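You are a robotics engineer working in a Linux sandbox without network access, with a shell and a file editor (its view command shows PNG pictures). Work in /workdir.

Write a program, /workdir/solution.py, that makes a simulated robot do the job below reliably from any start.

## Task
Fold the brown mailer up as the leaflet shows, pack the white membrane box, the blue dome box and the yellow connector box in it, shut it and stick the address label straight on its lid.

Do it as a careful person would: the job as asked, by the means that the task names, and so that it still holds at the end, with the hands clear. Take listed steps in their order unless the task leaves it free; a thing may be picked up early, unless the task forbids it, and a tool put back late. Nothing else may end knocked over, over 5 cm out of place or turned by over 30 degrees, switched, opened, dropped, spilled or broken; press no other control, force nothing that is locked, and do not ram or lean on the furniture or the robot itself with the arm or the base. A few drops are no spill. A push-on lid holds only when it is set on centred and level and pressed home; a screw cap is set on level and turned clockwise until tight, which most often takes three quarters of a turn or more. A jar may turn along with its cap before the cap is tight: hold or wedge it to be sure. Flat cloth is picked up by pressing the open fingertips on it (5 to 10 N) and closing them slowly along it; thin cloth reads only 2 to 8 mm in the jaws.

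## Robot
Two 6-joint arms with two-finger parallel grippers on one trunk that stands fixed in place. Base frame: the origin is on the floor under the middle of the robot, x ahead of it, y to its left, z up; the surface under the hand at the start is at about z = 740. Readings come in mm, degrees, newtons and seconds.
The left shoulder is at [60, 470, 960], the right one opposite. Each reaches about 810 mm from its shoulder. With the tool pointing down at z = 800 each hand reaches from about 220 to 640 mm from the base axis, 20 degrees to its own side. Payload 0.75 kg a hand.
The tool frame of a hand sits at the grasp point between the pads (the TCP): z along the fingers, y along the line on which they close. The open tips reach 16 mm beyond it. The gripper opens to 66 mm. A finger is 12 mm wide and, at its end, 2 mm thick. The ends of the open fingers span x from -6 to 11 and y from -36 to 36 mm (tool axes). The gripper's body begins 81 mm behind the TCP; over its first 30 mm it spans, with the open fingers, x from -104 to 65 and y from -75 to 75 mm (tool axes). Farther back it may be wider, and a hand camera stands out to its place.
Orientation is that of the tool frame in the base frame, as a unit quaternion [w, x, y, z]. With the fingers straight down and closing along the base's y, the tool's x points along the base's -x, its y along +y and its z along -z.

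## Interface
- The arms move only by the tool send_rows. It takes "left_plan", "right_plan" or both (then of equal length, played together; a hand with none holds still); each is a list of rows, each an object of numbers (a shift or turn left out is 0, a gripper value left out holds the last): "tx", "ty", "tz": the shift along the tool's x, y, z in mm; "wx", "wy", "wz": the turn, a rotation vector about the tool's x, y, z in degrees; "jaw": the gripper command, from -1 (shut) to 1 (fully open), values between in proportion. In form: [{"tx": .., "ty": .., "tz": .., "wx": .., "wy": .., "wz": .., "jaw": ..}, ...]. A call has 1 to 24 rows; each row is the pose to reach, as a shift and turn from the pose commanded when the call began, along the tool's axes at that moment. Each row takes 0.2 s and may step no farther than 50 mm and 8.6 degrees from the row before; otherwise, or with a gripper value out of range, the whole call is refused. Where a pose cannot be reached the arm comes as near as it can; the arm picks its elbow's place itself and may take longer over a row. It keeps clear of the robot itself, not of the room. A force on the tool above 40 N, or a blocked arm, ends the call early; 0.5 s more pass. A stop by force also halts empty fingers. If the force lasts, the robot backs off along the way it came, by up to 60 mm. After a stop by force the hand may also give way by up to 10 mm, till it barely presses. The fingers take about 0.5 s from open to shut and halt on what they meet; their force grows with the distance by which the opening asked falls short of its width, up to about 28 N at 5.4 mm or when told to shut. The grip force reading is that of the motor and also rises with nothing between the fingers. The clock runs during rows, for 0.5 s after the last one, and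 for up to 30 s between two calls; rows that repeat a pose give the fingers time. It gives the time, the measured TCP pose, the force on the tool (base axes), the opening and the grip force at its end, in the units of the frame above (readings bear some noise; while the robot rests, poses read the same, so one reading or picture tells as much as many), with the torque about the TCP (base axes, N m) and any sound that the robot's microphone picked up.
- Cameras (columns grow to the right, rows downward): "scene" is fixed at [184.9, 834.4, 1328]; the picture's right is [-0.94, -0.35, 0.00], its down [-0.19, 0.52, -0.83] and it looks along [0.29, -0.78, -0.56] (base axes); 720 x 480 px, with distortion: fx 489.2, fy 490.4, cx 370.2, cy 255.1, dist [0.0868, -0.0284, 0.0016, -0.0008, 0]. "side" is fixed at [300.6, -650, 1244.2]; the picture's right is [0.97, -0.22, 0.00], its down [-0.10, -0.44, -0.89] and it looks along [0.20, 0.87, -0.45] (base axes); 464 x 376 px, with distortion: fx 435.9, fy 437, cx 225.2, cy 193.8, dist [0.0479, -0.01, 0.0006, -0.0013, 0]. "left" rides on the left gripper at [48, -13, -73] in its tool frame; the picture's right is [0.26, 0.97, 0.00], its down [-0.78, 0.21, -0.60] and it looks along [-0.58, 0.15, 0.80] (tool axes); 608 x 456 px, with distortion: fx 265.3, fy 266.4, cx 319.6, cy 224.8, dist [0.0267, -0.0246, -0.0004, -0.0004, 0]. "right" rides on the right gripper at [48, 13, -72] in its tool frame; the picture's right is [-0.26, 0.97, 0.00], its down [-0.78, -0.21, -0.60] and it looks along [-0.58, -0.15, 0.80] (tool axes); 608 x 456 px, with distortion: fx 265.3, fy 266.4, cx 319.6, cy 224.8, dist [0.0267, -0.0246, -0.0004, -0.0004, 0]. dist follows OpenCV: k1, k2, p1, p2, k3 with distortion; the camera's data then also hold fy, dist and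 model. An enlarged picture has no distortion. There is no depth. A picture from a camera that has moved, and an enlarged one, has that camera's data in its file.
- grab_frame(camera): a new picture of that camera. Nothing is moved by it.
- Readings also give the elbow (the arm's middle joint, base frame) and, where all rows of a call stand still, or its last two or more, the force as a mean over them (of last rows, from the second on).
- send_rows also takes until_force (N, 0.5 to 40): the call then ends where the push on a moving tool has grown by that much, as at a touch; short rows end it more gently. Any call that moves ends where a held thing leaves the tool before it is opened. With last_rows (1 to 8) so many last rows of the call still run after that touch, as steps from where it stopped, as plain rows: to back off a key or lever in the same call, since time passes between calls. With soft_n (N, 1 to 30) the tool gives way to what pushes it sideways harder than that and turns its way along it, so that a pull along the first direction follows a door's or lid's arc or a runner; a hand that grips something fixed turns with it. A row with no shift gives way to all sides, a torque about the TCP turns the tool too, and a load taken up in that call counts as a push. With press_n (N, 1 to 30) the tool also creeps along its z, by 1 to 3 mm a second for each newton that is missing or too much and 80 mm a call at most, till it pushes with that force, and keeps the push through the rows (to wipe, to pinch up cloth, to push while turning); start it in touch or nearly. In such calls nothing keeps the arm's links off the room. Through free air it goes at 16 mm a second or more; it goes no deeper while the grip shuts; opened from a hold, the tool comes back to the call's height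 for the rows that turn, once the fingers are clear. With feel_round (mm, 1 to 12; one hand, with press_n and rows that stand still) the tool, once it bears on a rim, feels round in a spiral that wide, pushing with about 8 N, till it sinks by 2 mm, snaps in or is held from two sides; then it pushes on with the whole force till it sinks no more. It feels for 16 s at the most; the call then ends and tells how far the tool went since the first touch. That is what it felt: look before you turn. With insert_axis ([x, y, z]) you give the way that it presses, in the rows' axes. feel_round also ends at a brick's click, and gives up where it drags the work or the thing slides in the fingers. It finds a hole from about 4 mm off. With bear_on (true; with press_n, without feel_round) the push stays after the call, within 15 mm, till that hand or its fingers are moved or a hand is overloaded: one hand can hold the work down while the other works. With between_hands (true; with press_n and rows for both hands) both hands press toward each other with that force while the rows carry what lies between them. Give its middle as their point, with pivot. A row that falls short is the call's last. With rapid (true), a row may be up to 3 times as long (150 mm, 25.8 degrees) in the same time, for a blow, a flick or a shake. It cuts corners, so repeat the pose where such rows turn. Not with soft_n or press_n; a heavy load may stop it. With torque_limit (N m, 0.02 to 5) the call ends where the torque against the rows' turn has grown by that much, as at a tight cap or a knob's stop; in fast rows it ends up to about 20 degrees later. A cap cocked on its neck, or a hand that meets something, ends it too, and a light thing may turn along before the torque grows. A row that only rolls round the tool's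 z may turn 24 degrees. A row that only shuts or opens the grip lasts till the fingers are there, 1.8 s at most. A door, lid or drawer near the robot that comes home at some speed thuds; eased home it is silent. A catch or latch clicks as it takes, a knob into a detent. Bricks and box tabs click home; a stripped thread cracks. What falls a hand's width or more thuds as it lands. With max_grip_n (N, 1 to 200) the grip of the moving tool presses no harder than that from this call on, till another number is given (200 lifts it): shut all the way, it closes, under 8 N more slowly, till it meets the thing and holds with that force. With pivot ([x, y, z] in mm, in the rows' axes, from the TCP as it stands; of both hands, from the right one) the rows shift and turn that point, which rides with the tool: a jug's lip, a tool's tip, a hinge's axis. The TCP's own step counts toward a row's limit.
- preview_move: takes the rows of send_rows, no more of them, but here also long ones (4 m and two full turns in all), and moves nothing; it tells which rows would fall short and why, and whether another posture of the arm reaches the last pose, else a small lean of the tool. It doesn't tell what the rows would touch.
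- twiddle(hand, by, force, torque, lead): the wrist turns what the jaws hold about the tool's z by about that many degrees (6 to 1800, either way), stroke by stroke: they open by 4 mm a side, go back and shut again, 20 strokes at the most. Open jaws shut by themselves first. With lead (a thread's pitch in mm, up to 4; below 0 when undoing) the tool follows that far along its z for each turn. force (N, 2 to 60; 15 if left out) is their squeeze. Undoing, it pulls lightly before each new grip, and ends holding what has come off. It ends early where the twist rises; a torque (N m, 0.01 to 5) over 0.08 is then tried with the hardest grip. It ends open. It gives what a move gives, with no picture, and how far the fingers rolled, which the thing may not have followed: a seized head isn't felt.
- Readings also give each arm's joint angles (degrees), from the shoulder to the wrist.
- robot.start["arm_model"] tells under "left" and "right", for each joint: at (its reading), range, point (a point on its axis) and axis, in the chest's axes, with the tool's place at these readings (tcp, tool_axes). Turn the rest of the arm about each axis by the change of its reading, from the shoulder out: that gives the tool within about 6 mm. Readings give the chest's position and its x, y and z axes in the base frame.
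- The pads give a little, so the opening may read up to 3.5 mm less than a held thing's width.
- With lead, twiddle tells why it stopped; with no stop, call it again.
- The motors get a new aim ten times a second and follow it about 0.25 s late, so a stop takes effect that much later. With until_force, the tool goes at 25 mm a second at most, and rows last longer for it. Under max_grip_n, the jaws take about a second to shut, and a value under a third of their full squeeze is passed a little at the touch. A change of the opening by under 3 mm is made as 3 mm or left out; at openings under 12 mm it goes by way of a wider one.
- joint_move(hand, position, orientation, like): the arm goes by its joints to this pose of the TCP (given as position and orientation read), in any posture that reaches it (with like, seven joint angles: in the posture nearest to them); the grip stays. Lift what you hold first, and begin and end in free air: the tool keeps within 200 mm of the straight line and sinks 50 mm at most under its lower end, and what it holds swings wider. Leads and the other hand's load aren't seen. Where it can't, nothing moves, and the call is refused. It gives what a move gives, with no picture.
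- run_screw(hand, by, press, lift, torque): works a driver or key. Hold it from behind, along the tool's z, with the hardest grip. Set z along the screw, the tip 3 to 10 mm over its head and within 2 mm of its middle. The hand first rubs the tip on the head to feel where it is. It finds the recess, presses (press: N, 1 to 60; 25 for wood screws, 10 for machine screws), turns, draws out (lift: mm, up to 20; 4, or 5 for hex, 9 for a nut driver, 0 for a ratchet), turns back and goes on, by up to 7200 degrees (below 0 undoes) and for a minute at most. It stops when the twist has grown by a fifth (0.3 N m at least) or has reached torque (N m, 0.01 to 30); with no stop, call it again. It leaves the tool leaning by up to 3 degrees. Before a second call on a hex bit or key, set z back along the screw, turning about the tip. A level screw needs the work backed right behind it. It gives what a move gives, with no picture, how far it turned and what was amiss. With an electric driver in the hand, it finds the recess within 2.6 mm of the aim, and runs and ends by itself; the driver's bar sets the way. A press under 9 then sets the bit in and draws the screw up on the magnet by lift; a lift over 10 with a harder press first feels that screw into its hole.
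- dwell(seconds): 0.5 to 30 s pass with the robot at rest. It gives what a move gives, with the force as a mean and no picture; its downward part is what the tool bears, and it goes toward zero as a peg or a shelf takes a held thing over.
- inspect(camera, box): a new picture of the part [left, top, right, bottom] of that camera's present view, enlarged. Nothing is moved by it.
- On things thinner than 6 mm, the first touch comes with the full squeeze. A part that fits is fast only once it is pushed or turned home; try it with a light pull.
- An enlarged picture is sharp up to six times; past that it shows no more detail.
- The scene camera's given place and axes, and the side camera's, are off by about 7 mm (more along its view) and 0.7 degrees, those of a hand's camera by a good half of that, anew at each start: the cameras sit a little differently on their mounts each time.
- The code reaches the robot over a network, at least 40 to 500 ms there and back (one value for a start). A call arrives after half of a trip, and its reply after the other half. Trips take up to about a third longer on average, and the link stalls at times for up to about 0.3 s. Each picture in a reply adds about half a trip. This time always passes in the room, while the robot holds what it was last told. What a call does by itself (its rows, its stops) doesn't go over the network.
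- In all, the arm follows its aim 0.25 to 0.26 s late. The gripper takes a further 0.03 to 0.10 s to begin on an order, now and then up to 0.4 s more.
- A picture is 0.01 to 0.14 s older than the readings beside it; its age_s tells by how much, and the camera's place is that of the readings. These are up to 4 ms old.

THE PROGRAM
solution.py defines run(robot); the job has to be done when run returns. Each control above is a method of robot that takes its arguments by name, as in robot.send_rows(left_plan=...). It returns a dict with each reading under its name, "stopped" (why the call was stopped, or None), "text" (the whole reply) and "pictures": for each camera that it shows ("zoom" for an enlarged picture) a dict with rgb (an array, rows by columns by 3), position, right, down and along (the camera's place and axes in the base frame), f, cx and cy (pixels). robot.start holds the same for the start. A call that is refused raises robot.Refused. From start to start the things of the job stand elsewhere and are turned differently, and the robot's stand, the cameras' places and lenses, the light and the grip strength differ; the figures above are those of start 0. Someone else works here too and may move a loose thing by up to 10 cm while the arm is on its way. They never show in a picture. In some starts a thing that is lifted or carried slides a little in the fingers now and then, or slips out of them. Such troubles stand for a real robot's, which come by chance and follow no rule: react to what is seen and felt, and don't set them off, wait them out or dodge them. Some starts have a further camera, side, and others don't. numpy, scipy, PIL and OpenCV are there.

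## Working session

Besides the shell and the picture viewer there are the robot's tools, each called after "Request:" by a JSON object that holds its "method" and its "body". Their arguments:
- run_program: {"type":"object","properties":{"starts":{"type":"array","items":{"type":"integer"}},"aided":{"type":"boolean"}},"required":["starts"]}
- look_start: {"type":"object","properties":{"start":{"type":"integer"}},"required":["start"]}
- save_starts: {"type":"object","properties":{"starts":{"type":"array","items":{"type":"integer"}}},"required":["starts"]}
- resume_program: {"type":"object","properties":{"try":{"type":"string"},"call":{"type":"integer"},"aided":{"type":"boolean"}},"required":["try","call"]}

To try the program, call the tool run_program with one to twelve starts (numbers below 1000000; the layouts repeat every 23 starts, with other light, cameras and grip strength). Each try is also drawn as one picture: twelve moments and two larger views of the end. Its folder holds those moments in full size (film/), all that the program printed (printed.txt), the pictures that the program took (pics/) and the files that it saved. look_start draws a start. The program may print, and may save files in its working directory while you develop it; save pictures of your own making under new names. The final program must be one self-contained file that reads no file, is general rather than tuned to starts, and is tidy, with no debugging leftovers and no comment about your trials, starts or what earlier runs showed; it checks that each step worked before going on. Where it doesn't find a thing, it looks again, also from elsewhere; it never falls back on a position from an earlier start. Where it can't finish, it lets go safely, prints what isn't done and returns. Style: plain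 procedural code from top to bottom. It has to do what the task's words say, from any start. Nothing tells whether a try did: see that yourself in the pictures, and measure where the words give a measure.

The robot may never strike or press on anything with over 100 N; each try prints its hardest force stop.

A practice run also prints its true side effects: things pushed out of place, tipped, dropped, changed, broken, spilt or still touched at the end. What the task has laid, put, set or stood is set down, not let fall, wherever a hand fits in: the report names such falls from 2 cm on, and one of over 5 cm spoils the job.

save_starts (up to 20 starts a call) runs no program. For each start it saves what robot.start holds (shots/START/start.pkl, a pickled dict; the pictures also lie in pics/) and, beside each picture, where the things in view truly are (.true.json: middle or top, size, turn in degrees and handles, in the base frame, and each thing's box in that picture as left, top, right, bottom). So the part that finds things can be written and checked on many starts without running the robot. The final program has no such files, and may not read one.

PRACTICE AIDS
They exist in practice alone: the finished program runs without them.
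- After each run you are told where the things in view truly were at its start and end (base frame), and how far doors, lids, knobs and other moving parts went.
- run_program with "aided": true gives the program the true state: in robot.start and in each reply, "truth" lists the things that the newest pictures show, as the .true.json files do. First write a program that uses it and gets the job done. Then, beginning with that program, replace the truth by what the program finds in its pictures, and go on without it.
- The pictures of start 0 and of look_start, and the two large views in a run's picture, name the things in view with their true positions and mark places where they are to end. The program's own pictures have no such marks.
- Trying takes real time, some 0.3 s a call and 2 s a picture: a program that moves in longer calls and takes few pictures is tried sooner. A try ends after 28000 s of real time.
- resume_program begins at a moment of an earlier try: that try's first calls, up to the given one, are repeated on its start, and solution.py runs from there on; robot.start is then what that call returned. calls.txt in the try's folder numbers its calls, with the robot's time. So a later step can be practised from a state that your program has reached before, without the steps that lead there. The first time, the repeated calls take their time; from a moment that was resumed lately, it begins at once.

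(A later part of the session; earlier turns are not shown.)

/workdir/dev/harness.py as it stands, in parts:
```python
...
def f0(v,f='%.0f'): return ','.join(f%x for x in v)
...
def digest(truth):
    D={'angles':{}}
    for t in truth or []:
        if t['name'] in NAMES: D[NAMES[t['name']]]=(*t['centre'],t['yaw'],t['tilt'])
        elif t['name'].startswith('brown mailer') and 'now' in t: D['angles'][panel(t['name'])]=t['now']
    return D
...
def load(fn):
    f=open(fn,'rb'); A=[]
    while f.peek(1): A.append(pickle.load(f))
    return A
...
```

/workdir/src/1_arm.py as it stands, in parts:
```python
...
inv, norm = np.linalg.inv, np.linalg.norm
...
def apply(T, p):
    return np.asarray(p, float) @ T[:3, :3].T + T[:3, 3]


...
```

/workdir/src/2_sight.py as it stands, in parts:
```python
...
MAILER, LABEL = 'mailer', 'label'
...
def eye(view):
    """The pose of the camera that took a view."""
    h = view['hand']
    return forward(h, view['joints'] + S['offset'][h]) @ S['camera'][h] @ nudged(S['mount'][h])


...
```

View /workdir/tmp/a.png

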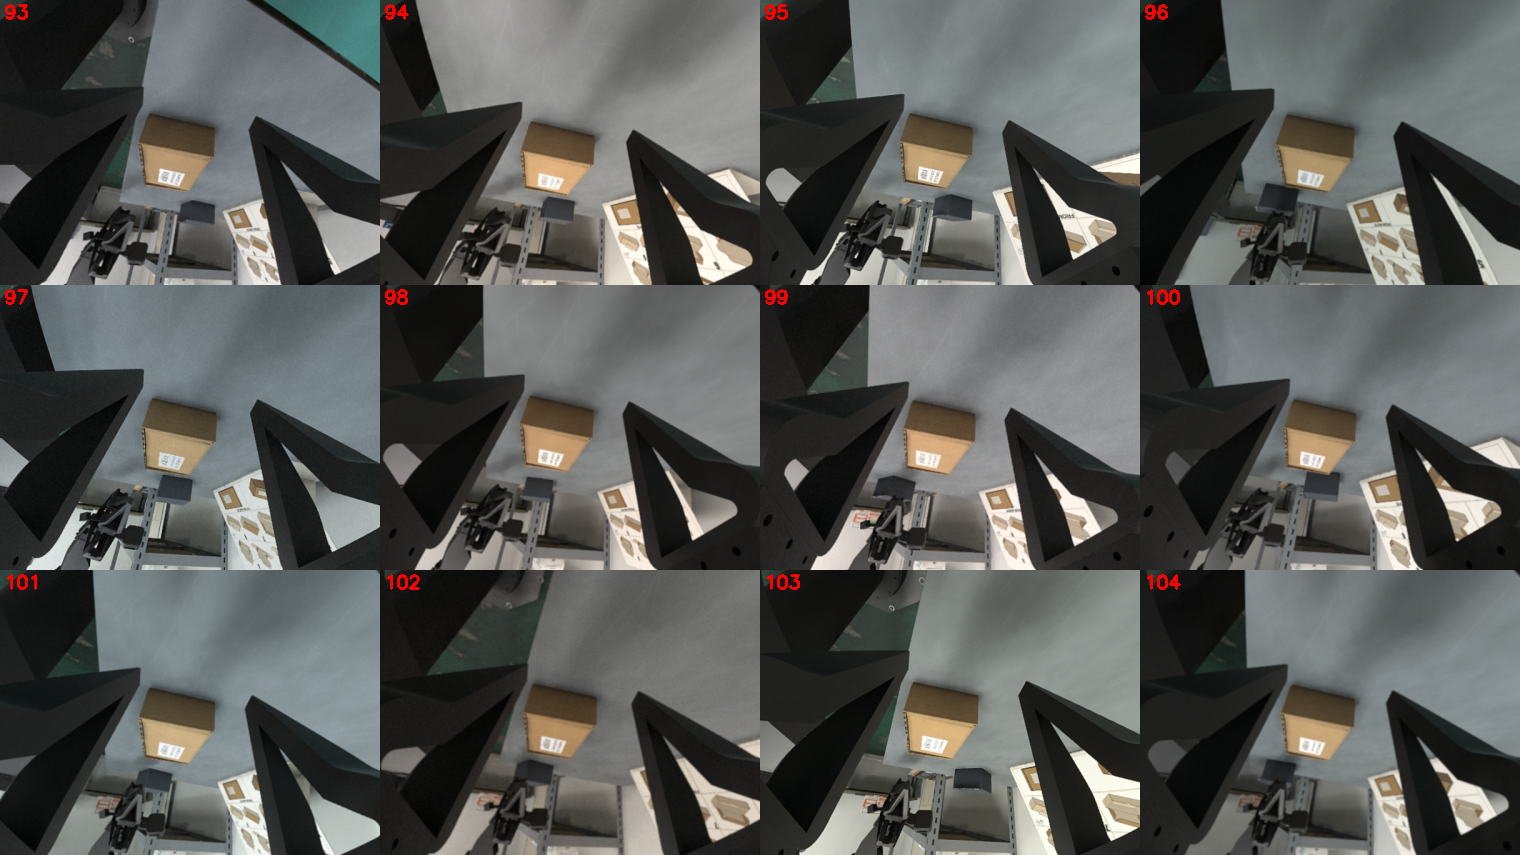

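```bash
cd /workdir; awk '/== lay the label/,/== press it/' runs/124_start2031/full.txt | cut -c1-150; cat > tmp/l.py <<'EOF'
from harness import *
for s in (2031,2029):
    d=f'/workdir/runs/124_start{s}'; st=[a for a in load(d+'/states.pkl') if a['next'].startswith('lay the label')][0]; M=st['S'].get('bias',np.eye(4)); I=inv(inv(M)@st['S'][MAILER])
    print(s)
    for n,r in load(d+'/replies.pkl'):
        if st['n']+10<n<st['n']+40:
            t=digest(r.get('truth')).get(LABEL)
            if t: print(n,f0(apply(I,t[:3])),'%.0f %.0f'%(t[3]+78,t[4]),end=' | ')
    print()
EOF
dev/py /workdir/tmp/l.py
```

```text
== lay the label on the lid #660 961s cpu 32
#661 964 take_label:1636>send:234 r316,-141,313 e-0,-0,3 w66/0 
#662 966 take_label:1637>send:234 r450,-182,171 e-0,2,1 w66/0 
#663 take_label:1638 label ok 0.84 0.97/94 295,-357,-114 -0.8,-0.3,0.1
#664 968 reach_for_label:1622>send:234 r318,-141,309 e2,-1,-1 w28/0 
#665 970 reach_for_label:1628>send:234 r462,-204,166 e-4,0,0 w28/0 
#666 preview right hand would fall short: row 1, 2, 3, 4, 5 (row 1: the arm would meet the robot's body; short by 24.0 mm and 1.0 degrees; no clear po
#667 971 reach_for_label:1628>send:234 r465,-201,169 e-1,2,3 w28/0 
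#668 preview right hand would fall short: row 1, 2, 3, 4 (row 1: the arm would meet the robot's body; short by 5.0 mm and 0.0 degrees; another posture
#669 973 reach_for_label:1628>send:234 r463,-200,170 e-1,2,4 w28/0 
#670 preview right hand would fall short: row 2, 3 (row 2: the arm would meet the robot's body; short by 38.0 mm and 0.0 degrees; another posture of t
#671 974 reach_for_label:1628>send:234 r461,-200,170 e-2,2,4 w28/0 
#672 preview every row is in reach
#673 975 take_label:1641>send:234 r461,-204,89 e-2,-2,-1 w28/0 
#674 977 take_label:1642>send:234 r452,-185,75 e-1,-0,-1 w28/0 
#675 978 take_label:1643>send:234 r451,-182,92 e-2,3,3 w0/32 
#676 980 take_label:1645>send:234 r448,-186,99 e-1,1,2 w0/32 
#677 982 take_label:1646>send:234 r438,-185,135 e-1,2,5 w0/32 
#678 983 rise:789>send:234 r437,-185,175 e-2,2,4 w0/32 
#679 985 lay_label:1670>send:234 r40,-20,164 e-4,-7,1 w0/32 
#680 987 lay_label:1671>send:234 l-90,0,148 e-0,0,-2 w66/0 
#682 lay_label:1672 LOOK 0.87/269 was -0.6,0.3,-0.4 is 0.2,0.1,-0.2 lbe=89+12 lfe=89+13 lt=92+6 lw=90+4 lid=91-12 ri=98-8 rt=81+16
#683 989 lay_label:1673>send:234 r40,-19,104 e-3,-5,2 w0/31 
#685 991 lay_label:1677>send:234 r35,-22,96 e-4,-5,-0 w0/32 
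#687 992 lay_label:1677>send:234 r35,-20,92 e-2,-3,1 w0/31 
#688 995 lay_label:1678>send:234 r43,-25,55 e-3,-8,-2 w0/32 366,107,741,-78,0
#689 996 bear:794>send:234 l-1,-1,60 e-1,-1,-0 w0/26 
#690 998 bear:795>send:234 l-0,-1,51 e-0,-1,-1 w0/25 
#691 999 bear:796>send:234 l-1,-2,50 e-1,-1,-1 w0/25 F2,-1,9 
#692 1000 lay_label:1682>send:234 r42,-23,59 e-4,-6,-2 w12/0  ri=96 rt=84
#693 1003 lay_label:1683>send:234 r76,-35,61 e-5,-7,-3 w12/0 
#694 1004 lay_label:1684>send:234 r130,-47,109 e-3,-4,-2 w12/0 
#695 1005 lift_off:800>send:234 l-1,-2,58 e-1,-1,-2 w0/25 
#696 1006 rise:789>send:234 l-1,-1,121 e-1,-0,-0 w0/25 
== press it on #696 1006s cpu 33
2031
671 441,-159,75 -36 0 | 673 441,-159,75 -36 0 | 674 441,-159,75 -36 0 | 675 436,-158,89 -25 24 | 676 435,-160,93 -31 29 | 677 436,-164,115 -38 58 | 678 435,-163,155 -38 57 | 679 18,-3,152 0 28 | 680 18,-3,152 0 29 | 681 18,-3,152 0 29 | 682 18,-3,152 0 29 | 683 19,-1,89 1 33 | 684 18,-1,91 0 28 | 685 14,-4,83 0 31 | 686 14,-4,83 0 31 | 687 14,-2,78 0 32 | 688 18,-8,55 2 4 | 689 18,-8,55 2 4 | 690 18,-7,55 2 2 | 691 18,-8,55 2 3 | 692 18,-8,55 2 3 | 693 19,-7,50 2 3 | 694 19,-7,50 2 3 | 695 19,-7,50 2 3 | 696 19,-7,50 2 3 | 697 19,-7,50 2 3 | 698 19,-7,50 2 3 | 699 19,-7,50 2 3 | 
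2029
596 364,-24,107 -6 51 | 597 362,-22,149 -7 49 | 598 19,1,147 -3 26 | 599 19,2,145 -3 29 | 600 19,2,145 -3 29 | 601 19,2,145 -3 29 | 602 19,4,84 -3 31 | 603 19,4,84 -3 30 | 604 13,1,83 -2 33 | 605 13,1,83 -2 33 | 606 13,-0,80 -1 32 | 607 21,-2,56 0 3 | 608 21,-2,56 0 3 | 609 21,-2,56 0 3 | 610 21,-2,56 0 4 | 611 21,-2,56 0 3 | 612 22,-1,51 0 3 | 613 22,-1,51 0 3 | 614 22,-2,50 0 3 | 615 22,-2,50 0 3 | 616 22,-2,50 0 3 | 617 22,-2,50 0 3 | 618 22,-2,50 0 3 | 619 22,-2,50 0 3 | 620 22,-2,50 0 3 | 621 22,-2,50 0 3 | 622 22,-2,50 0 3 | 623 22,-2,50 0 3 | 624 22,-2,50 0 3 | 
```

```bash
cd /workdir; cmp solution.py dev/main125.py && echo same
```

```text
same
```

Request:
{"method": "run_program", "body": {"starts": [105,106,107,108,109,110,111,112,113,114,115], "aided": false}}

```text
start 105: the program ran to its end; ended at 920 s after 656 calls; force stops 0; side effects: none; picture: runs/126_start105/film.png
truly, at the start (base frame, mm): brown mailer middle [330.0, 114.0, 741.0], turned -83.0 degrees; white membrane box middle [567.0, 365.0, 748.0], turned -159.0 degrees; brown mailer inside top [334.0, 114.0, 743.0], turned -83.0 degrees; blue dome box middle [366.0, 352.0, 748.0], turned 9.0 degrees; yellow connector box middle [479.0, 491.0, 748.0], turned 135.0 degrees; address label middle [389.0, -201.0, 815.0], turned -102.0 degrees; brown mailer right front ear middle [272.0, -4.0, 741.0], turned to -0.0 degrees (shut 90.0, open 0.0); brown mailer right outer wall middle [344.0, -3.0, 741.0], turned to -0.0 degrees (shut 90.0, open 0.0); brown mailer front wall middle [258.0, 105.0, 741.0], turned to 0.0 degrees (shut 90.0, open 0.0); brown mailer right wall top middle [348.0, -31.0, 741.0], turned to 0.0 degrees (shut 90.0, open 0.0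); brown mailer right inner wall middle [351.0, -58.0, 741.0], turned to 0.0 degrees (shut 90.0, open 0.0); brown mailer right back ear middle [415.0, 13.0, 741.0], turned to 0.0 degrees (shut 90.0, open 0.0); brown mailer back wall middle [403.0, 123.0, 741.0], turned to -0.0 degrees (shut 90.0, open 0.0); brown mailer left front ear middle [246.0, 215.0, 741.0], turned to -0.0 degrees (shut 90.0, open 0.0); brown mailer right lid wing middle [486.0, 33.0, 741.0], turned to 0.0 degrees (shut 90.0, open 0.0); brown mailer left outer wall middle [316.0, 231.0, 741.0], turned to -0.0 degrees (shut 90.0, open 0.0)
truly, at the end (base frame, mm): brown mailer middle [364.0, 106.0, 741.0], turned -79.0 degrees; white membrane box middle [361.0, 126.0, 751.0], turned 100.0 degrees; brown mailer inside top [368.0, 107.0, 743.0], turned -79.0 degrees; blue dome box middle [374.0, 101.0, 767.0], turned -170.0 degrees; yellow connector box middle [364.0, 152.0, 767.0], turned 11.0 degrees; address label middle [368.0, 84.0, 790.0], turned -80.0 degrees; brown mailer left wall top middle [347.0, 195.0, 791.0], turned to 83.9 degrees (shut 90.0, open 0.0); brown mailer left outer wall middle [346.0, 198.0, 766.0], turned to 89.4 degrees (shut 90.0, open 0.0); brown mailer left lid wing middle [349.0, 187.0, 771.0], turned to 91.5 degrees (shut 90.0, open 0.0); brown mailer left inner wall middle [348.0, 191.0, 768.0], turned to 95.2 degrees (shut 90.0, open 0.0); brown mailer left back ear middle [374.0, 200.0, 764.0], turned to 89.4 degrees (shut 90.0, open 0.0); brown mailer left front ear middle [319.0, 190.0, 765.0], turned to 89.4 degrees (shut 90.0, open 0.0); label feeder middle [449.0, -214.0, 777.0], turned -102.0 degrees; brown mailer lid middle [364.0, 106.0, 788.0],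 turned to 91.5 degrees (shut 90.0, open 0.0); brown mailer back wall middle [411.0, 115.0, 766.0], turned to 91.3 degrees (shut 90.0, open 0.0); brown mailer front wall middle [316.0, 97.0, 766.0], turned to 89.2 degrees (shut 90.0, open 0.0)
truly, parts that move: brown mailer right front ear turns from 90 (shut) to 0 (open) degrees: -0 at the start, -0 to 154 on the way, 89.4 at the end; brown mailer right outer wall turns from 90 (shut) to 0 (open) degrees: -0 at the start, -0.2 to 90.5 on the way, 89.5 at the end; brown mailer front wall turns from 90 (shut) to 0 (open) degrees: 0 at the start, 0 to 89.9 on the way, 89.2 at the end; brown mailer right wall top turns from 90 (shut) to 0 (open) degrees: 0 at the start, -3.4 to 94.4 on the way, 82.7 at the end; brown mailer right inner wall turns from 90 (shut) to 0 (open) degrees: 0 at the start, 0 to 110.3 on the way, 96.4 at the end; brown mailer right back ear turns from 90 (shut) to 0 (open) degrees: 0 at the start, -69.2 to 166.6 on the way, 89.4 at the end; brown mailer back wall turns from 90 (shut) to 0 (open) degrees: -0 at the start, -0.2 to 159.7 on the way, 91.3 at the end; brown mailer left front ear turns from 90 (shut) to 0 (open) degrees: -0 at the start, -0 to 153.1 on the way, 89.4 at the end

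start 106: the program ran to its end; ended at 901 s after 768 calls; force stops 0; side effects: pk dome on the floor; picture: runs/126_start106/film.png
truly, at the start (base frame, mm): brown mailer middle [382.0, 21.0, 741.0], turned -98.0 degrees; white membrane box middle [571.0, 288.0, 748.0], turned 22.0 degrees; brown mailer inside top [386.0, 20.0, 743.0], turned -98.0 degrees; blue dome box middle [337.0, 240.0, 748.0], turned 162.0 degrees; yellow connector box middle [430.0, 267.0, 748.0], turned 77.0 degrees; address label middle [390.0, -335.0, 815.0], turned -106.0 degrees; brown mailer right outer wall middle [367.0, -96.0, 741.0], turned to -0.0 degrees (shut 90.0, open 0.0); brown mailer right wall top middle [363.0, -124.0, 741.0], turned to 0.0 degrees (shut 90.0, open 0.0); brown mailer right inner wall middle [359.0, -151.0, 741.0], turned to 0.0 degrees (shut 90.0, open 0.0); brown mailer right front ear middle [297.0, -79.0, 741.0], turned to -0.0 degrees (shut 90.0, open 0.0); brown mailer right back ear middle [438.0, -98.0, 741.0], turned to 0.0 degrees (shut 90.0, open 0.0); brown mailer left inner wall middle [406.0, 192.0, 741.0], turned to 0.0 degrees (shut 90.0, open 0.0); brown mailer front wall middle [310.0, 31.0, 741.0], turned to 0.0 degrees (shut 90.0, open 0.0); brown mailer left wall top middle [402.0, 165.0, 741.0], turned to 0.0 degrees (shut 90.0, open 0.0); brown mailer back wall middle [455.0, 11.0, 741.0], turned to -0.0 degrees (shut 90.0, open 0.0); brown mailer left outer wall middle [398.0, 138.0, 741.0], turned to -0.0 degrees (shut 90.0, open 0.0)
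truly, at the end (base frame, mm): brown mailer middle [367.0, 115.0, 741.0], turned -88.0 degrees; white membrane box middle [367.0, 134.0, 751.0], turned -88.0 degrees; brown mailer inside top [371.0, 116.0, 743.0], turned -88.0 degrees; blue dome box middle [168.0, 230.0, 18.0], turned 83.0 degrees; yellow connector box middle [588.0, 403.0, 748.0], turned -179.0 degrees; address label middle [390.0, -335.0, 815.0], turned -106.0 degrees; brown mailer left lid wing middle [426.0, 200.0, 840.0], turned to 89.4 degrees (shut 90.0, open 0.0); brown mailer left wall top middle [364.0, 206.0, 791.0], turned to 79.2 degrees (shut 90.0, open 0.0); brown mailer tuck flap middle [460.0, 119.0, 887.0], turned to 60.4 degrees (shut 90.0, open 0.0); label feeder middle [449.0, -352.0, 777.0], turned -106.0 degrees; brown mailer left outer wall middle [364.0, 209.0, 766.0], turned to 89.5 degrees (shut 90.0, open 0.0); brown mailer left inner wall middle [364.0, 202.0, 768.0], turned to 99.8 degrees (shut 90.0, open 0.0); brown mailer left front ear middle [336.0, 204.0, 765.0], turned to 89.4 degrees (shut 90.0, open 0.0); brown mailer left back ear middle [392.0, 207.0, 765.0], turned to 89.4 degrees (shut 90.0, open 0.0); brown mailer lid middle [443.0, 118.0, 829.0], turned to -33.4 degrees (shut 90.0, open 0.0); brown mailer front wall middle [318.0, 114.0, 766.0], turned to 89.0 degrees (shut 90.0, open 0.0)
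truly, parts that move: brown mailer right outer wall turns from 90 (shut) to 0 (open) degrees: -0 at the start, -0.3 to 90.5 on the way, 89.5 at the end; brown mailer right wall top turns from 90 (shut) to 0 (open) degrees: 0 at the start, -3.9 to 94.3 on the way, 81.5 at the end; brown mailer right inner wall turns from 90 (shut) to 0 (open) degrees: 0 at the start, 0 to 110.2 on the way, 97.6 at the end; brown mailer right front ear turns from 90 (shut) to 0 (open) degrees: -0 at the start, -0 to 158 on the way, 89.4 at the end; brown mailer right back ear turns from 90 (shut) to 0 (open) degrees: 0 at the start, -69 to 162.8 on the way, 89.4 at the end; brown mailer left inner wall turns from 90 (shut) to 0 (open) degrees: 0 at the start, -0.1 to 111.1 on the way, 99.8 at the end; brown mailer front wall turns from 90 (shut) to 0 (open) degrees: 0 at the start, 0 to 89.9 on the way, 89 at the end; brown mailer left wall top turns from 90 (shut) to 0 (open) degrees: 0 at the start, -3.9 to 97.4 on the way, 79.2 at the end
Gave up: the blue box is nowhere to be seen. Not done: pack the blue box, pack the yellow box, shut the lid, lay the label on the lid, press it on

start 107: the program ran to its end; ended at 952 s after 667 calls; force stops 1, the hardest at 40 N; side effects: none; picture: runs/126_start107/film.png
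truly, at the start (base frame, mm): brown mailer middle [420.0, 46.0, 741.0], turned -19.0 degrees; white membrane box middle [610.0, 255.0, 748.0], turned -54.0 degrees; brown mailer inside top [421.0, 49.0, 743.0], turned -19.0 degrees; blue dome box middle [304.0, 238.0, 748.0], turned -105.0 degrees; yellow connector box middle [470.0, 370.0, 748.0], turned 154.0 degrees; address label middle [297.0, -247.0, 815.0], turned -121.0 degrees; brown mailer tuck flap middle [488.0, 246.0, 741.0], turned to -0.0 degrees (shut 90.0, open 0.0); brown mailer left lid wing middle [373.0, 215.0, 741.0], turned to 0.0 degrees (shut 90.0, open 0.0); brown mailer left front ear middle [292.0, 13.0, 741.0], turned to -0.0 degrees (shut 90.0, open 0.0); brown mailer lid middle [466.0, 182.0, 741.0], turned to -0.0 degrees (shut 90.0, open 0.0); brown mailer front wall middle [397.0, -23.0, 741.0], turned to 0.0 degrees (shut 90.0, open 0.0); brown mailer left outer wall middle [308.0, 84.0, 741.0], turned to -0.0 degrees (shut 90.0, open 0.0); brown mailer left wall top middle [282.0, 92.0, 741.0], turned to -0.0 degrees (shut 90.0, open 0.0); delete keycap middle [460.0, 606.0, 753.0], turned -90.0 degrees; eight keycap middle [424.0, 606.0, 753.0], turned -90.0 degrees; label feeder middle [349.0, -278.0, 777.0], turned -121.0 degrees
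truly, at the end (base frame, mm): brown mailer middle [366.0, 105.0, 741.0], turned -78.0 degrees; white membrane box middle [360.0, 124.0, 751.0], turned -78.0 degrees; brown mailer inside top [370.0, 106.0, 743.0], turned -78.0 degrees; blue dome box middle [374.0, 96.0, 767.0], turned -169.0 degrees; yellow connector box middle [363.0, 147.0, 767.0], turned 12.0 degrees; address label middle [369.0, 82.0, 790.0], turned -80.0 degrees; label feeder middle [349.0, -278.0, 777.0], turned -121.0 degrees; brown mailer left wall top middle [347.0, 193.0, 790.0], turned to 93.0 degrees (shut 90.0, open 0.0); brown mailer left outer wall middle [346.0, 196.0, 766.0], turned to 89.4 degrees (shut 90.0, open 0.0); brown mailer left lid wing middle [349.0, 185.0, 771.0], turned to 90.0 degrees (shut 90.0, open 0.0); brown mailer left inner wall middle [348.0, 189.0, 766.0], turned to 86.2 degrees (shut 90.0, open 0.0); brown mailer left back ear middle [374.0, 199.0, 764.0], turned to 89.4 degrees (shut 90.0, open 0.0); brown mailer left front ear middle [320.0, 187.0, 765.0], turned to 89.4 degrees (shut 90.0, open 0.0); brown mailer lid middle [366.0, 105.0, 788.0], turned to 91.5 degrees (shut 90.0, open 0.0); brown mailer back wall middle [413.0, 115.0, 766.0], turned to 91.3 degrees (shut 90.0, open 0.0); brown mailer front wall middle [318.0, 95.0, 766.0], turned to 89.2 degrees (shut 90.0, open 0.0)
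truly, parts that move: brown mailer tuck flap turns from 90 (shut) to 0 (open) degrees: -0 at the start, -21.3 to 123.3 on the way, 88 at the end; brown mailer left lid wing turns from 90 (shut) to 0 (open) degrees: 0 at the start, 0 to 172 on the way, 90 at the end; brown mailer left front ear turns from 90 (shut) to 0 (open) degrees: -0 at the start, -0 to 155.2 on the way, 89.4 at the end; brown mailer lid turns from 90 (shut) to 0 (open) degrees: -0 at the start, -60.8 to 91.5 on the way, 91.5 at the end; brown mailer front wall turns from 90 (shut) to 0 (open) degrees: 0 at the start, 0 to 89.9 on the way, 89.2 at the end; brown mailer left outer wall turns from 90 (shut) to 0 (open) degrees: -0 at the start, -0.2 to 90.5 on the way, 89.4 at the end; brown mailer left wall top turns from 90 (shut) to 0 (open) degrees: -0 at the start, -3.4 to 97.9 on the way, 93 at the end; brown mailer left inner wall turns from 90 (shut) to 0 (open) degrees: -0 at the start, -0 to 108.2 on the way, 86.2 at the end

start 108: the program ran to its end; ended at 859 s after 689 calls; force stops 2, the hardest at 40 N; side effects: none; picture: runs/126_start108/film.png
truly, at the start (base frame, mm): brown mailer middle [459.0, 50.0, 741.0], turned 101.0 degrees; white membrane box middle [535.0, 269.0, 748.0], turned 148.0 degrees; brown mailer inside top [455.0, 49.0, 743.0], turned 101.0 degrees; blue dome box middle [442.0, 331.0, 748.0], turned 90.0 degrees; yellow connector box middle [342.0, 227.0, 748.0], turned -81.0 degrees; address label middle [404.0, -292.0, 815.0], turned -110.0 degrees; brown mailer left lid wing middle [335.0, -76.0, 741.0], turned to 0.0 degrees (shut 90.0, open 0.0); brown mailer left back ear middle [410.0, -72.0, 741.0], turned to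 0.0 degrees (shut 90.0, open 0.0); brown mailer lid middle [317.0, 22.0, 741.0], turned to -0.0 degrees (shut 90.0, open 0.0); brown mailer back wall middle [387.0, 36.0, 741.0], turned to -0.0 degrees (shut 90.0, open 0.0); brown mailer tuck flap middle [250.0, 9.0, 741.0], turned to -0.0 degrees (shut 90.0, open 0.0); brown mailer left outer wall middle [481.0, -66.0, 741.0], turned to -0.0 degrees (shut 90.0, open 0.0); brown mailer left wall top middle [487.0, -93.0, 741.0], turned to -0.0 degrees (shut 90.0, open 0.0); brown mailer left inner wall middle [492.0, -120.0, 741.0], turned to 0.0 degrees (shut 90.0, open 0.0); brown mailer right inner wall middle [425.0, 220.0, 741.0], turned to 0.0 degrees (shut 90.0, open 0.0); brown mailer right back ear middle [367.0, 145.0, 741.0], turned to 0.0 degrees (shut 90.0, open 0.0)
truly, at the end (base frame, mm): brown mailer middle [367.0, 108.0, 741.0], turned -78.0 degrees; white membrane box middle [362.0, 128.0, 751.0], turned 101.0 degrees; brown mailer inside top [371.0, 108.0, 743.0], turned -78.0 degrees; blue dome box middle [375.0, 99.0, 767.0], turned 12.0 degrees; yellow connector box middle [364.0, 150.0, 767.0], turned -168.0 degrees; address label middle [373.0, 85.0, 790.0], turned -77.0 degrees; brown mailer left wall top middle [348.0, 196.0, 790.0], turned to 92.8 degrees (shut 90.0, open 0.0); label feeder middle [462.0, -313.0, 777.0], turned -111.0 degrees; brown mailer left outer wall middle [348.0, 199.0, 766.0], turned to 89.4 degrees (shut 90.0, open 0.0); brown mailer left lid wing middle [351.0, 188.0, 771.0], turned to 91.0 degrees (shut 90.0, open 0.0); brown mailer left inner wall middle [349.0, 192.0, 766.0], turned to 86.3 degrees (shut 90.0, open 0.0); brown mailer left back ear middle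 [375.0, 201.0, 764.0], turned to 89.4 degrees (shut 90.0, open 0.0); brown mailer left front ear middle [321.0, 190.0, 765.0], turned to 89.4 degrees (shut 90.0, open 0.0); brown mailer lid middle [368.0, 108.0, 788.0], turned to 91.5 degrees (shut 90.0, open 0.0); brown mailer back wall middle [414.0, 117.0, 766.0], turned to 91.3 degrees (shut 90.0, open 0.0); brown mailer front wall middle [319.0, 97.0, 766.0], turned to 89.2 degrees (shut 90.0, open 0.0)
truly, parts that move: brown mailer left lid wing turns from 90 (shut) to 0 (open) degrees: 0 at the start, 0 to 172 on the way, 91 at the end; brown mailer left back ear turns from 90 (shut) to 0 (open) degrees: 0 at the start, -32 to 164.5 on the way, 89.4 at the end; brown mailer lid turns from 90 (shut) to 0 (open) degrees: -0 at the start, -61 to 91.5 on the way, 91.5 at the end; brown mailer back wall turns from 90 (shut) to 0 (open) degrees: -0 at the start, -0.1 to 157.9 on the way, 91.3 at the end; brown mailer tuck flap turns from 90 (shut) to 0 (open) degrees: -0 at the start, -19.4 to 116.5 on the way, 88 at the end; brown mailer left outer wall turns from 90 (shut) to 0 (open) degrees: -0 at the start, -0.2 to 90.5 on the way, 89.4 at the end; brown mailer left wall top turns from 90 (shut) to 0 (open) degrees: -0 at the start, -4.7 to 99.2 on the way, 92.8 at the end; brown mailer left inner wall turns from 90 (shut) to 0 (open) degrees: 0 at the start, -0.9 to 109.1 on the way, 86.3 at the end

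start 109: the program ran to its end; ended at 969 s after 685 calls; force stops 0; side effects: none; picture: runs/126_start109/film.png
truly, at the start (base frame, mm): brown mailer middle [436.0, 117.0, 741.0], turned 69.0 degrees; white membrane box middle [462.0, 342.0, 748.0], turned -164.0 degrees; brown mailer inside top [433.0, 118.0, 743.0], turned 69.0 degrees; blue dome box middle [291.0, 375.0, 748.0], turned -80.0 degrees; yellow connector box middle [291.0, -107.0, 748.0], turned -51.0 degrees; address label middle [431.0, -264.0, 815.0], turned -127.0 degrees; brown mailer left inner wall middle [373.0, -44.0, 741.0], turned to 0.0 degrees (shut 90.0, open 0.0); brown mailer left wall top middle [383.0, -19.0, 741.0], turned to 0.0 degrees (shut 90.0, open 0.0); brown mailer right lid wing middle [337.0, 262.0, 741.0], turned to 0.0 degrees (shut 90.0, open 0.0); brown mailer left outer wall middle [393.0, 7.0, 741.0], turned to -0.0 degrees (shut 90.0, open 0.0); brown mailer right back ear middle [410.0, 246.0, 741.0], turned to 0.0 degrees (shut 90.0, open 0.0); brown mailer left back ear middle [329.0, 40.0, 741.0], turned to 0.0 degrees (shut 90.0, open 0.0); brown mailer left front ear middle [463.0, -13.0, 741.0], turned to -0.0 degrees (shut 90.0, open 0.0); brown mailer right wall top middle [490.0, 252.0, 741.0], turned to 0.0 degrees (shut 90.0, open 0.0); brown mailer lid middle [302.0, 169.0, 741.0], turned to -0.0 degrees (shut 90.0, open 0.0); brown mailer right outer wall middle [479.0, 226.0, 741.0], turned to -0.0 degrees (shut 90.0, open 0.0)
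truly, at the end (base frame, mm): brown mailer middle [373.0, 100.0, 741.0], turned -79.0 degrees; white membrane box middle [369.0, 121.0, 751.0], turned 101.0 degrees; brown mailer inside top [377.0, 101.0, 743.0], turned -79.0 degrees; blue dome box middle [383.0, 93.0, 767.0], turned -170.0 degrees; yellow connector box middle [372.0, 143.0, 767.0], turned -169.0 degrees; address label middle [376.0, 76.0, 790.0], turned -81.0 degrees; brown mailer left wall top middle [355.0, 189.0, 791.0], turned to 82.6 degrees (shut 90.0, open 0.0); label feeder middle [480.0, -301.0, 777.0], turned -127.0 degrees; brown mailer left outer wall middle [355.0, 192.0, 766.0], turned to 89.5 degrees (shut 90.0, open 0.0); brown mailer left lid wing middle [358.0, 180.0, 771.0], turned to 92.5 degrees (shut 90.0, open 0.0); brown mailer left inner wall middle [356.0, 185.0, 768.0], turned to 96.5 degrees (shut 90.0, open 0.0); brown mailer left back ear middle [382.0, 194.0, 764.0], turned to 89.4 degrees (shut 90.0, open 0.0); brown mailer left front ear middle [328.0, 183.0, 765.0], turned to 89.4 degrees (shut 90.0, open 0.0); brown mailer lid middle [373.0, 100.0, 788.0], turned to 91.5 degrees (shut 90.0, open 0.0); brown mailer back wall middle [420.0, 109.0, 766.0], turned to 91.3 degrees (shut 90.0, open 0.0); brown mailer front wall middle [325.0, 91.0, 766.0], turned to 89.2 degrees (shut 90.0, open 0.0)
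truly, parts that move: brown mailer left inner wall turns from 90 (shut) to 0 (open) degrees: 0 at the start, -0.2 to 108.6 on the way, 96.5 at the end; brown mailer left wall top turns from 90 (shut) to 0 (open) degrees: 0 at the start, -2.7 to 98.4 on the way, 82.6 at the end; brown mailer right lid wing turns from 90 (shut) to 0 (open) degrees: 0 at the start, -0.7 to 172 on the way, 92.5 at the end; brown mailer left outer wall turns from 90 (shut) to 0 (open) degrees: -0 at the start, -0.4 to 90.5 on the way, 89.5 at the end; brown mailer right back ear turns from 90 (shut) to 0 (open) degrees: 0 at the start, -70.7 to 163.2 on the way, 89.4 at the end; brown mailer left back ear turns from 90 (shut) to 0 (open) degrees: 0 at the start, -37.4 to 165.7 on the way, 89.4 at the end; brown mailer left front ear turns from 90 (shut) to 0 (open) degrees: -0 at the start, -0 to 150.5 on the way, 89.4 at the end; brown mailer right wall top turns from 90 (shut) to 0 (open) degrees: 0 at the start, -2 to 91.2 on the way, 84.9 at the end

start 110: the program ran to its end; ended at 860 s after 699 calls; force stops 0; side effects: none; picture: runs/126_start110/film.png
truly, at the start (base frame, mm): brown mailer middle [399.0, -23.0, 741.0], turned -111.0 degrees; white membrane box middle [474.0, 304.0, 748.0], turned 34.0 degrees; brown mailer inside top [402.0, -24.0, 743.0], turned -111.0 degrees; blue dome box middle [606.0, 303.0, 748.0], turned -61.0 degrees; yellow connector box middle [591.0, 102.0, 748.0], turned -124.0 degrees; address label middle [392.0, -356.0, 815.0], turned -75.0 degrees; brown mailer right outer wall middle [356.0, -133.0, 741.0], turned to -0.0 degrees (shut 90.0, open 0.0); brown mailer right wall top middle [347.0, -159.0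, 741.0], turned to 0.0 degrees (shut 90.0, open 0.0); brown mailer right front ear middle [292.0, -101.0, 741.0], turned to -0.0 degrees (shut 90.0, open 0.0); brown mailer right inner wall middle [337.0, -185.0, 741.0], turned to 0.0 degrees (shut 90.0, open 0.0); brown mailer right back ear middle [426.0, -152.0, 741.0], turned to 0.0 degrees (shut 90.0, open 0.0); brown mailer front wall middle [331.0, 3.0, 741.0], turned to 0.0 degrees (shut 90.0, open 0.0); brown mailer back wall middle [467.0, -49.0, 741.0], turned to -0.0 degrees (shut 90.0, open 0.0); brown mailer right lid wing middle [499.0, -168.0, 741.0], turned to 0.0 degrees (shut 90.0, open 0.0); brown mailer lid middle [534.0, -75.0, 741.0], turned to -0.0 degrees (shut 90.0, open 0.0); label feeder middle [451.0, -341.0, 777.0], turned -75.0 degrees
truly, at the end (base frame, mm): brown mailer middle [368.0, 108.0, 741.0], turned -78.0 degrees; white membrane box middle [365.0, 123.0, 751.0], turned -78.0 degrees; brown mailer inside top [372.0, 109.0, 743.0], turned -78.0 degrees; blue dome box middle [376.0, 99.0, 767.0], turned -169.0 degrees; yellow connector box middle [365.0, 150.0, 767.0], turned -168.0 degrees; address label middle [374.0, 86.0, 790.0], turned -77.0 degrees; brown mailer left wall top middle [350.0, 196.0, 791.0], turned to 83.3 degrees (shut 90.0, open 0.0); label feeder middle [451.0, -341.0, 777.0], turned -75.0 degrees; brown mailer left outer wall middle [349.0, 200.0, 766.0], turned to 89.4 degrees (shut 90.0, open 0.0); brown mailer left lid wing middle [352.0, 188.0, 771.0], turned to 90.9 degrees (shut 90.0, open 0.0); brown mailer left inner wall middle [350.0, 193.0, 768.0], turned to 95.8 degrees (shut 90.0, open 0.0); brown mailer left back ear middle [376.0, 202.0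, 764.0], turned to 89.4 degrees (shut 90.0, open 0.0); brown mailer left front ear middle [322.0, 190.0, 765.0], turned to 89.4 degrees (shut 90.0, open 0.0); brown mailer lid middle [369.0, 108.0, 788.0], turned to 91.5 degrees (shut 90.0, open 0.0); brown mailer back wall middle [415.0, 118.0, 766.0], turned to 91.3 degrees (shut 90.0, open 0.0); brown mailer front wall middle [321.0, 98.0, 766.0], turned to 89.2 degrees (shut 90.0, open 0.0)
truly, parts that move: brown mailer right outer wall turns from 90 (shut) to 0 (open) degrees: -0 at the start, -0.2 to 90.5 on the way, 89.4 at the end; brown mailer right wall top turns from 90 (shut) to 0 (open) degrees: 0 at the start, -4.1 to 94.1 on the way, 83.8 at the end; brown mailer right front ear turns from 90 (shut) to 0 (open) degrees: -0 at the start, -0 to 159.4 on the way, 89.4 at the end; brown mailer right inner wall turns from 90 (shut) to 0 (open) degrees: 0 at the start, 0 to 111.4 on the way, 95.3 at the end; brown mailer right back ear turns from 90 (shut) to 0 (open) degrees: 0 at the start, -69 to 161.9 on the way, 89.4 at the end; brown mailer front wall turns from 90 (shut) to 0 (open) degrees: 0 at the start, 0 to 90.1 on the way, 89.2 at the end; brown mailer back wall turns from 90 (shut) to 0 (open) degrees: -0 at the start, -0.1 to 159.6 on the way, 91.3 at the end; brown mailer right lid wing turns from 90 (shut) to 0 (open) degrees: 0 at the start, -0.4 to 172 on the way, 91.8 at the end

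start 111: the program ran to its end; ended at 934 s after 684 calls; force stops 0; side effects: none; picture: runs/126_start111/film.png
truly, at the start (base frame, mm): brown mailer middle [349.0, -29.0, 741.0], turned -79.0 degrees; white membrane box middle [643.0, 263.0, 748.0], turned -21.0 degrees; brown mailer inside top [353.0, -28.0, 743.0], turned -79.0 degrees; blue dome box middle [531.0, 245.0, 748.0], turned -61.0 degrees; yellow connector box middle [395.0, 218.0, 748.0], turned 145.0 degrees; address label middle [434.0, -215.0, 815.0], turned -87.0 degrees; brown mailer right outer wall middle [372.0, -145.0, 741.0], turned to -0.0 degrees (shut 90.0, open 0.0); brown mailer right front ear middle [300.0, -151.0, 741.0], turned to -0.0 degrees (shut 90.0, open 0.0); brown mailer front wall middle [278.0, -43.0, 741.0], turned to 0.0 degrees (shut 90.0, open 0.0); brown mailer left lid wing middle [472.0, 96.0, 741.0], turned to 0.0 degrees (shut 90.0, open 0.0); brown mailer left back ear middle [398.0, 93.0, 741.0], turned to 0.0 degrees (shut 90.0, open 0.0); brown mailer left inner wall middle [316.0, 141.0, 741.0], turned to 0.0 degrees (shut 90.0, open 0.0); brown mailer right wall top middle [377.0, -172.0, 741.0], turned to 0.0 degrees (shut 90.0, open 0.0); brown mailer right back ear middle [441.0, -124.0, 741.0], turned to 0.0 degrees (shut 90.0, open 0.0); brown mailer back wall middle [421.0, -15.0, 741.0], turned to -0.0 degrees (shut 90.0, open 0.0); brown mailer left wall top middle [321.0, 114.0, 741.0], turned to 0.0 degrees (shut 90.0, open 0.0)
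truly, at the end (base frame, mm): brown mailer middle [356.0, 101.0, 741.0], turned -77.0 degrees; white membrane box middle [353.0, 118.0, 751.0], turned -78.0 degrees; brown mailer inside top [360.0, 102.0, 743.0], turned -77.0 degrees; blue dome box middle [367.0, 92.0, 767.0], turned -168.0 degrees; yellow connector box middle [355.0, 142.0, 767.0], turned 13.0 degrees; address label middle [361.0, 81.0, 790.0], turned -77.0 degrees; brown mailer left wall top middle [337.0, 189.0, 791.0], turned to 81.9 degrees (shut 90.0, open 0.0); brown mailer left outer wall middle [336.0, 192.0, 766.0], turned to 89.5 degrees (shut 90.0, open 0.0); brown mailer left lid wing middle [339.0, 181.0, 771.0], turned to 92.3 degrees (shut 90.0, open 0.0); brown mailer left inner wall middle [338.0, 186.0, 768.0], turned to 97.2 degrees (shut 90.0, open 0.0); brown mailer left back ear middle [363.0, 195.0, 764.0], turned to 89.4 degrees (shut 90.0, open 0.0); brown mailer left front ear middle [309.0, 183.0, 765.0], turned to 89.4 degrees (shut 90.0, open 0.0); label feeder middle [495.0, -212.0, 777.0], turned -88.0 degrees; brown mailer lid middle [357.0, 101.0, 788.0], turned to 91.5 degrees (shut 90.0, open 0.0); brown mailer back wall middle [403.0, 112.0, 766.0], turned to 91.3 degrees (shut 90.0, open 0.0); brown mailer front wall middle [309.0, 91.0, 766.0], turned to 89.2 degrees (shut 90.0, open 0.0)
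truly, parts that move: brown mailer right outer wall turns from 90 (shut) to 0 (open) degrees: -0 at the start, -0.3 to 90.5 on the way, 89.4 at the end; brown mailer right front ear turns from 90 (shut) to 0 (open) degrees: -0 at the start, -0 to 155 on the way, 89.4 at the end; brown mailer front wall turns from 90 (shut) to 0 (open) degrees: 0 at the start, 0 to 89.8 on the way, 89.2 at the end; brown mailer left lid wing turns from 90 (shut) to 0 (open) degrees: 0 at the start, -0.3 to 172 on the way, 92.3 at the end; brown mailer left back ear turns from 90 (shut) to 0 (open) degrees: 0 at the start, -35.8 to 161.6 on the way, 89.4 at the end; brown mailer left inner wall turns from 90 (shut) to 0 (open) degrees: 0 at the start, 0 to 110 on the way, 97.2 at the end; brown mailer right wall top turns from 90 (shut) to 0 (open) degrees: 0 at the start, -5.5 to 93.4 on the way, 88.8 at the end; brown mailer right back ear turns from 90 (shut) to 0 (open) degrees: 0 at the start, -69.1 to 163.4 on the way, 89.4 at the end

start 112: the program ran to its end; ended at 910 s after 700 calls; force stops 1, the hardest at 40 N; side effects: none; picture: runs/126_start112/film.png
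truly, at the start (base frame, mm): brown mailer middle [457.0, 0.0, 741.0], turned 56.0 degrees; white membrane box middle [482.0, 308.0, 748.0], turned -120.0 degrees; brown mailer inside top [454.0, 2.0, 743.0], turned 56.0 degrees; blue dome box middle [343.0, 379.0, 748.0], turned -104.0 degrees; yellow connector box middle [640.0, 222.0, 748.0], turned -173.0 degrees; address label middle [359.0, -267.0, 815.0], turned -77.0 degrees; brown mailer left back ear middle [335.0, -51.0, 741.0], turned to 0.0 degrees (shut 90.0, open 0.0); brown mailer left lid wing middle [281.0, 0.0, 741.0], turned to 0.0 degrees (shut 90.0, open 0.0); brown mailer left wall top middle [374.0, -121.0, 741.0], turned to 0.0 degrees (shut 90.0, open 0.0); brown mailer left outer wall middle [390.0, -98.0, 741.0], turned to -0.0 degrees (shut 90.0, open 0.0); brown mailer left inner wall middle [359.0, -143.0, 741.0], turned to 0.0 degrees (shut 90.0, open 0.0); brown mailer lid middle [338.0, 81.0, 741.0], turned to -0.0 degrees (shut 90.0, open 0.0); brown mailer back wall middle [397.0, 41.0, 741.0], turned to -0.0 degrees (shut 90.0, open 0.0); brown mailer tuck flap middle [282.0, 120.0, 741.0], turned to -0.0 degrees (shut 90.0, open 0.0); brown mailer right lid wing middle [394.0, 164.0, 741.0], turned to 0.0 degrees (shut 90.0, open 0.0); brown mailer left front ear middle [453.0, -132.0, 741.0], turned to -0.0 degrees (shut 90.0, open 0.0)
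truly, at the end (base frame, mm): brown mailer middle [371.0, 101.0, 741.0], turned -79.0 degrees; white membrane box middle [367.0, 120.0, 751.0], turned -80.0 degrees; brown mailer inside top [375.0, 102.0, 743.0], turned -79.0 degrees; blue dome box middle [379.0, 91.0, 767.0], turned -170.0 degrees; yellow connector box middle [368.0, 142.0, 767.0], turned 10.0 degrees; address label middle [373.0, 80.0, 790.0], turned -79.0 degrees; brown mailer left wall top middle [354.0, 189.0, 791.0], turned to 81.9 degrees (shut 90.0, open 0.0); label feeder middle [418.0, -254.0, 777.0], turned -77.0 degrees; brown mailer left outer wall middle [353.0, 193.0, 766.0], turned to 89.5 degrees (shut 90.0, open 0.0); brown mailer left lid wing middle [356.0, 181.0, 771.0], turned to 92.1 degrees (shut 90.0, open 0.0); brown mailer left inner wall middle [355.0, 186.0, 768.0], turned to 97.2 degrees (shut 90.0, open 0.0); brown mailer left back ear middle [381.0, 195.0, 764.0], turned to 89.4 degrees (shut 90.0, open 0.0); brown mailer left front ear middle [326.0, 184.0, 765.0], turned to 89.4 degrees (shut 90.0, open 0.0); brown mailer lid middle [372.0, 101.0, 788.0], turned to 91.5 degrees (shut 90.0, open 0.0); brown mailer back wall middle [418.0, 110.0, 766.0], turned to 91.3 degrees (shut 90.0, open 0.0); brown mailer front wall middle [323.0, 91.0, 766.0], turned to 89.2 degrees (shut 90.0, open 0.0)
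truly, parts that move: brown mailer left back ear turns from 90 (shut) to 0 (open) degrees: 0 at the start, -35.3 to 166.8 on the way, 89.4 at the end; brown mailer left lid wing turns from 90 (shut) to 0 (open) degrees: 0 at the start, -0.4 to 172 on the way, 92.1 at the end; brown mailer left wall top turns from 90 (shut) to 0 (open) degrees: 0 at the start, -4 to 97 on the way, 81.9 at the end; brown mailer left outer wall turns from 90 (shut) to 0 (open) degrees: -0 at the start, -0.4 to 90.5 on the way, 89.5 at the end; brown mailer left inner wall turns from 90 (shut) to 0 (open) degrees: 0 at the start, -0.2 to 110.1 on the way, 97.2 at the end; brown mailer lid turns from 90 (shut) to 0 (open) degrees: -0 at the start, -61.4 to 91.5 on the way, 91.5 at the end; brown mailer back wall turns from 90 (shut) to 0 (open) degrees: -0 at the start, -0.1 to 159.6 on the way, 91.3 at the end; brown mailer tuck flap turns from 90 (shut) to 0 (open) degrees: -0 at the start, -19.5 to 123.1 on the way, 88 at the end

start 113: the program ran to its end; ended at 853 s after 697 calls; force stops 2, the hardest at 45 N; side effects: none; picture: runs/126_start113/film.png
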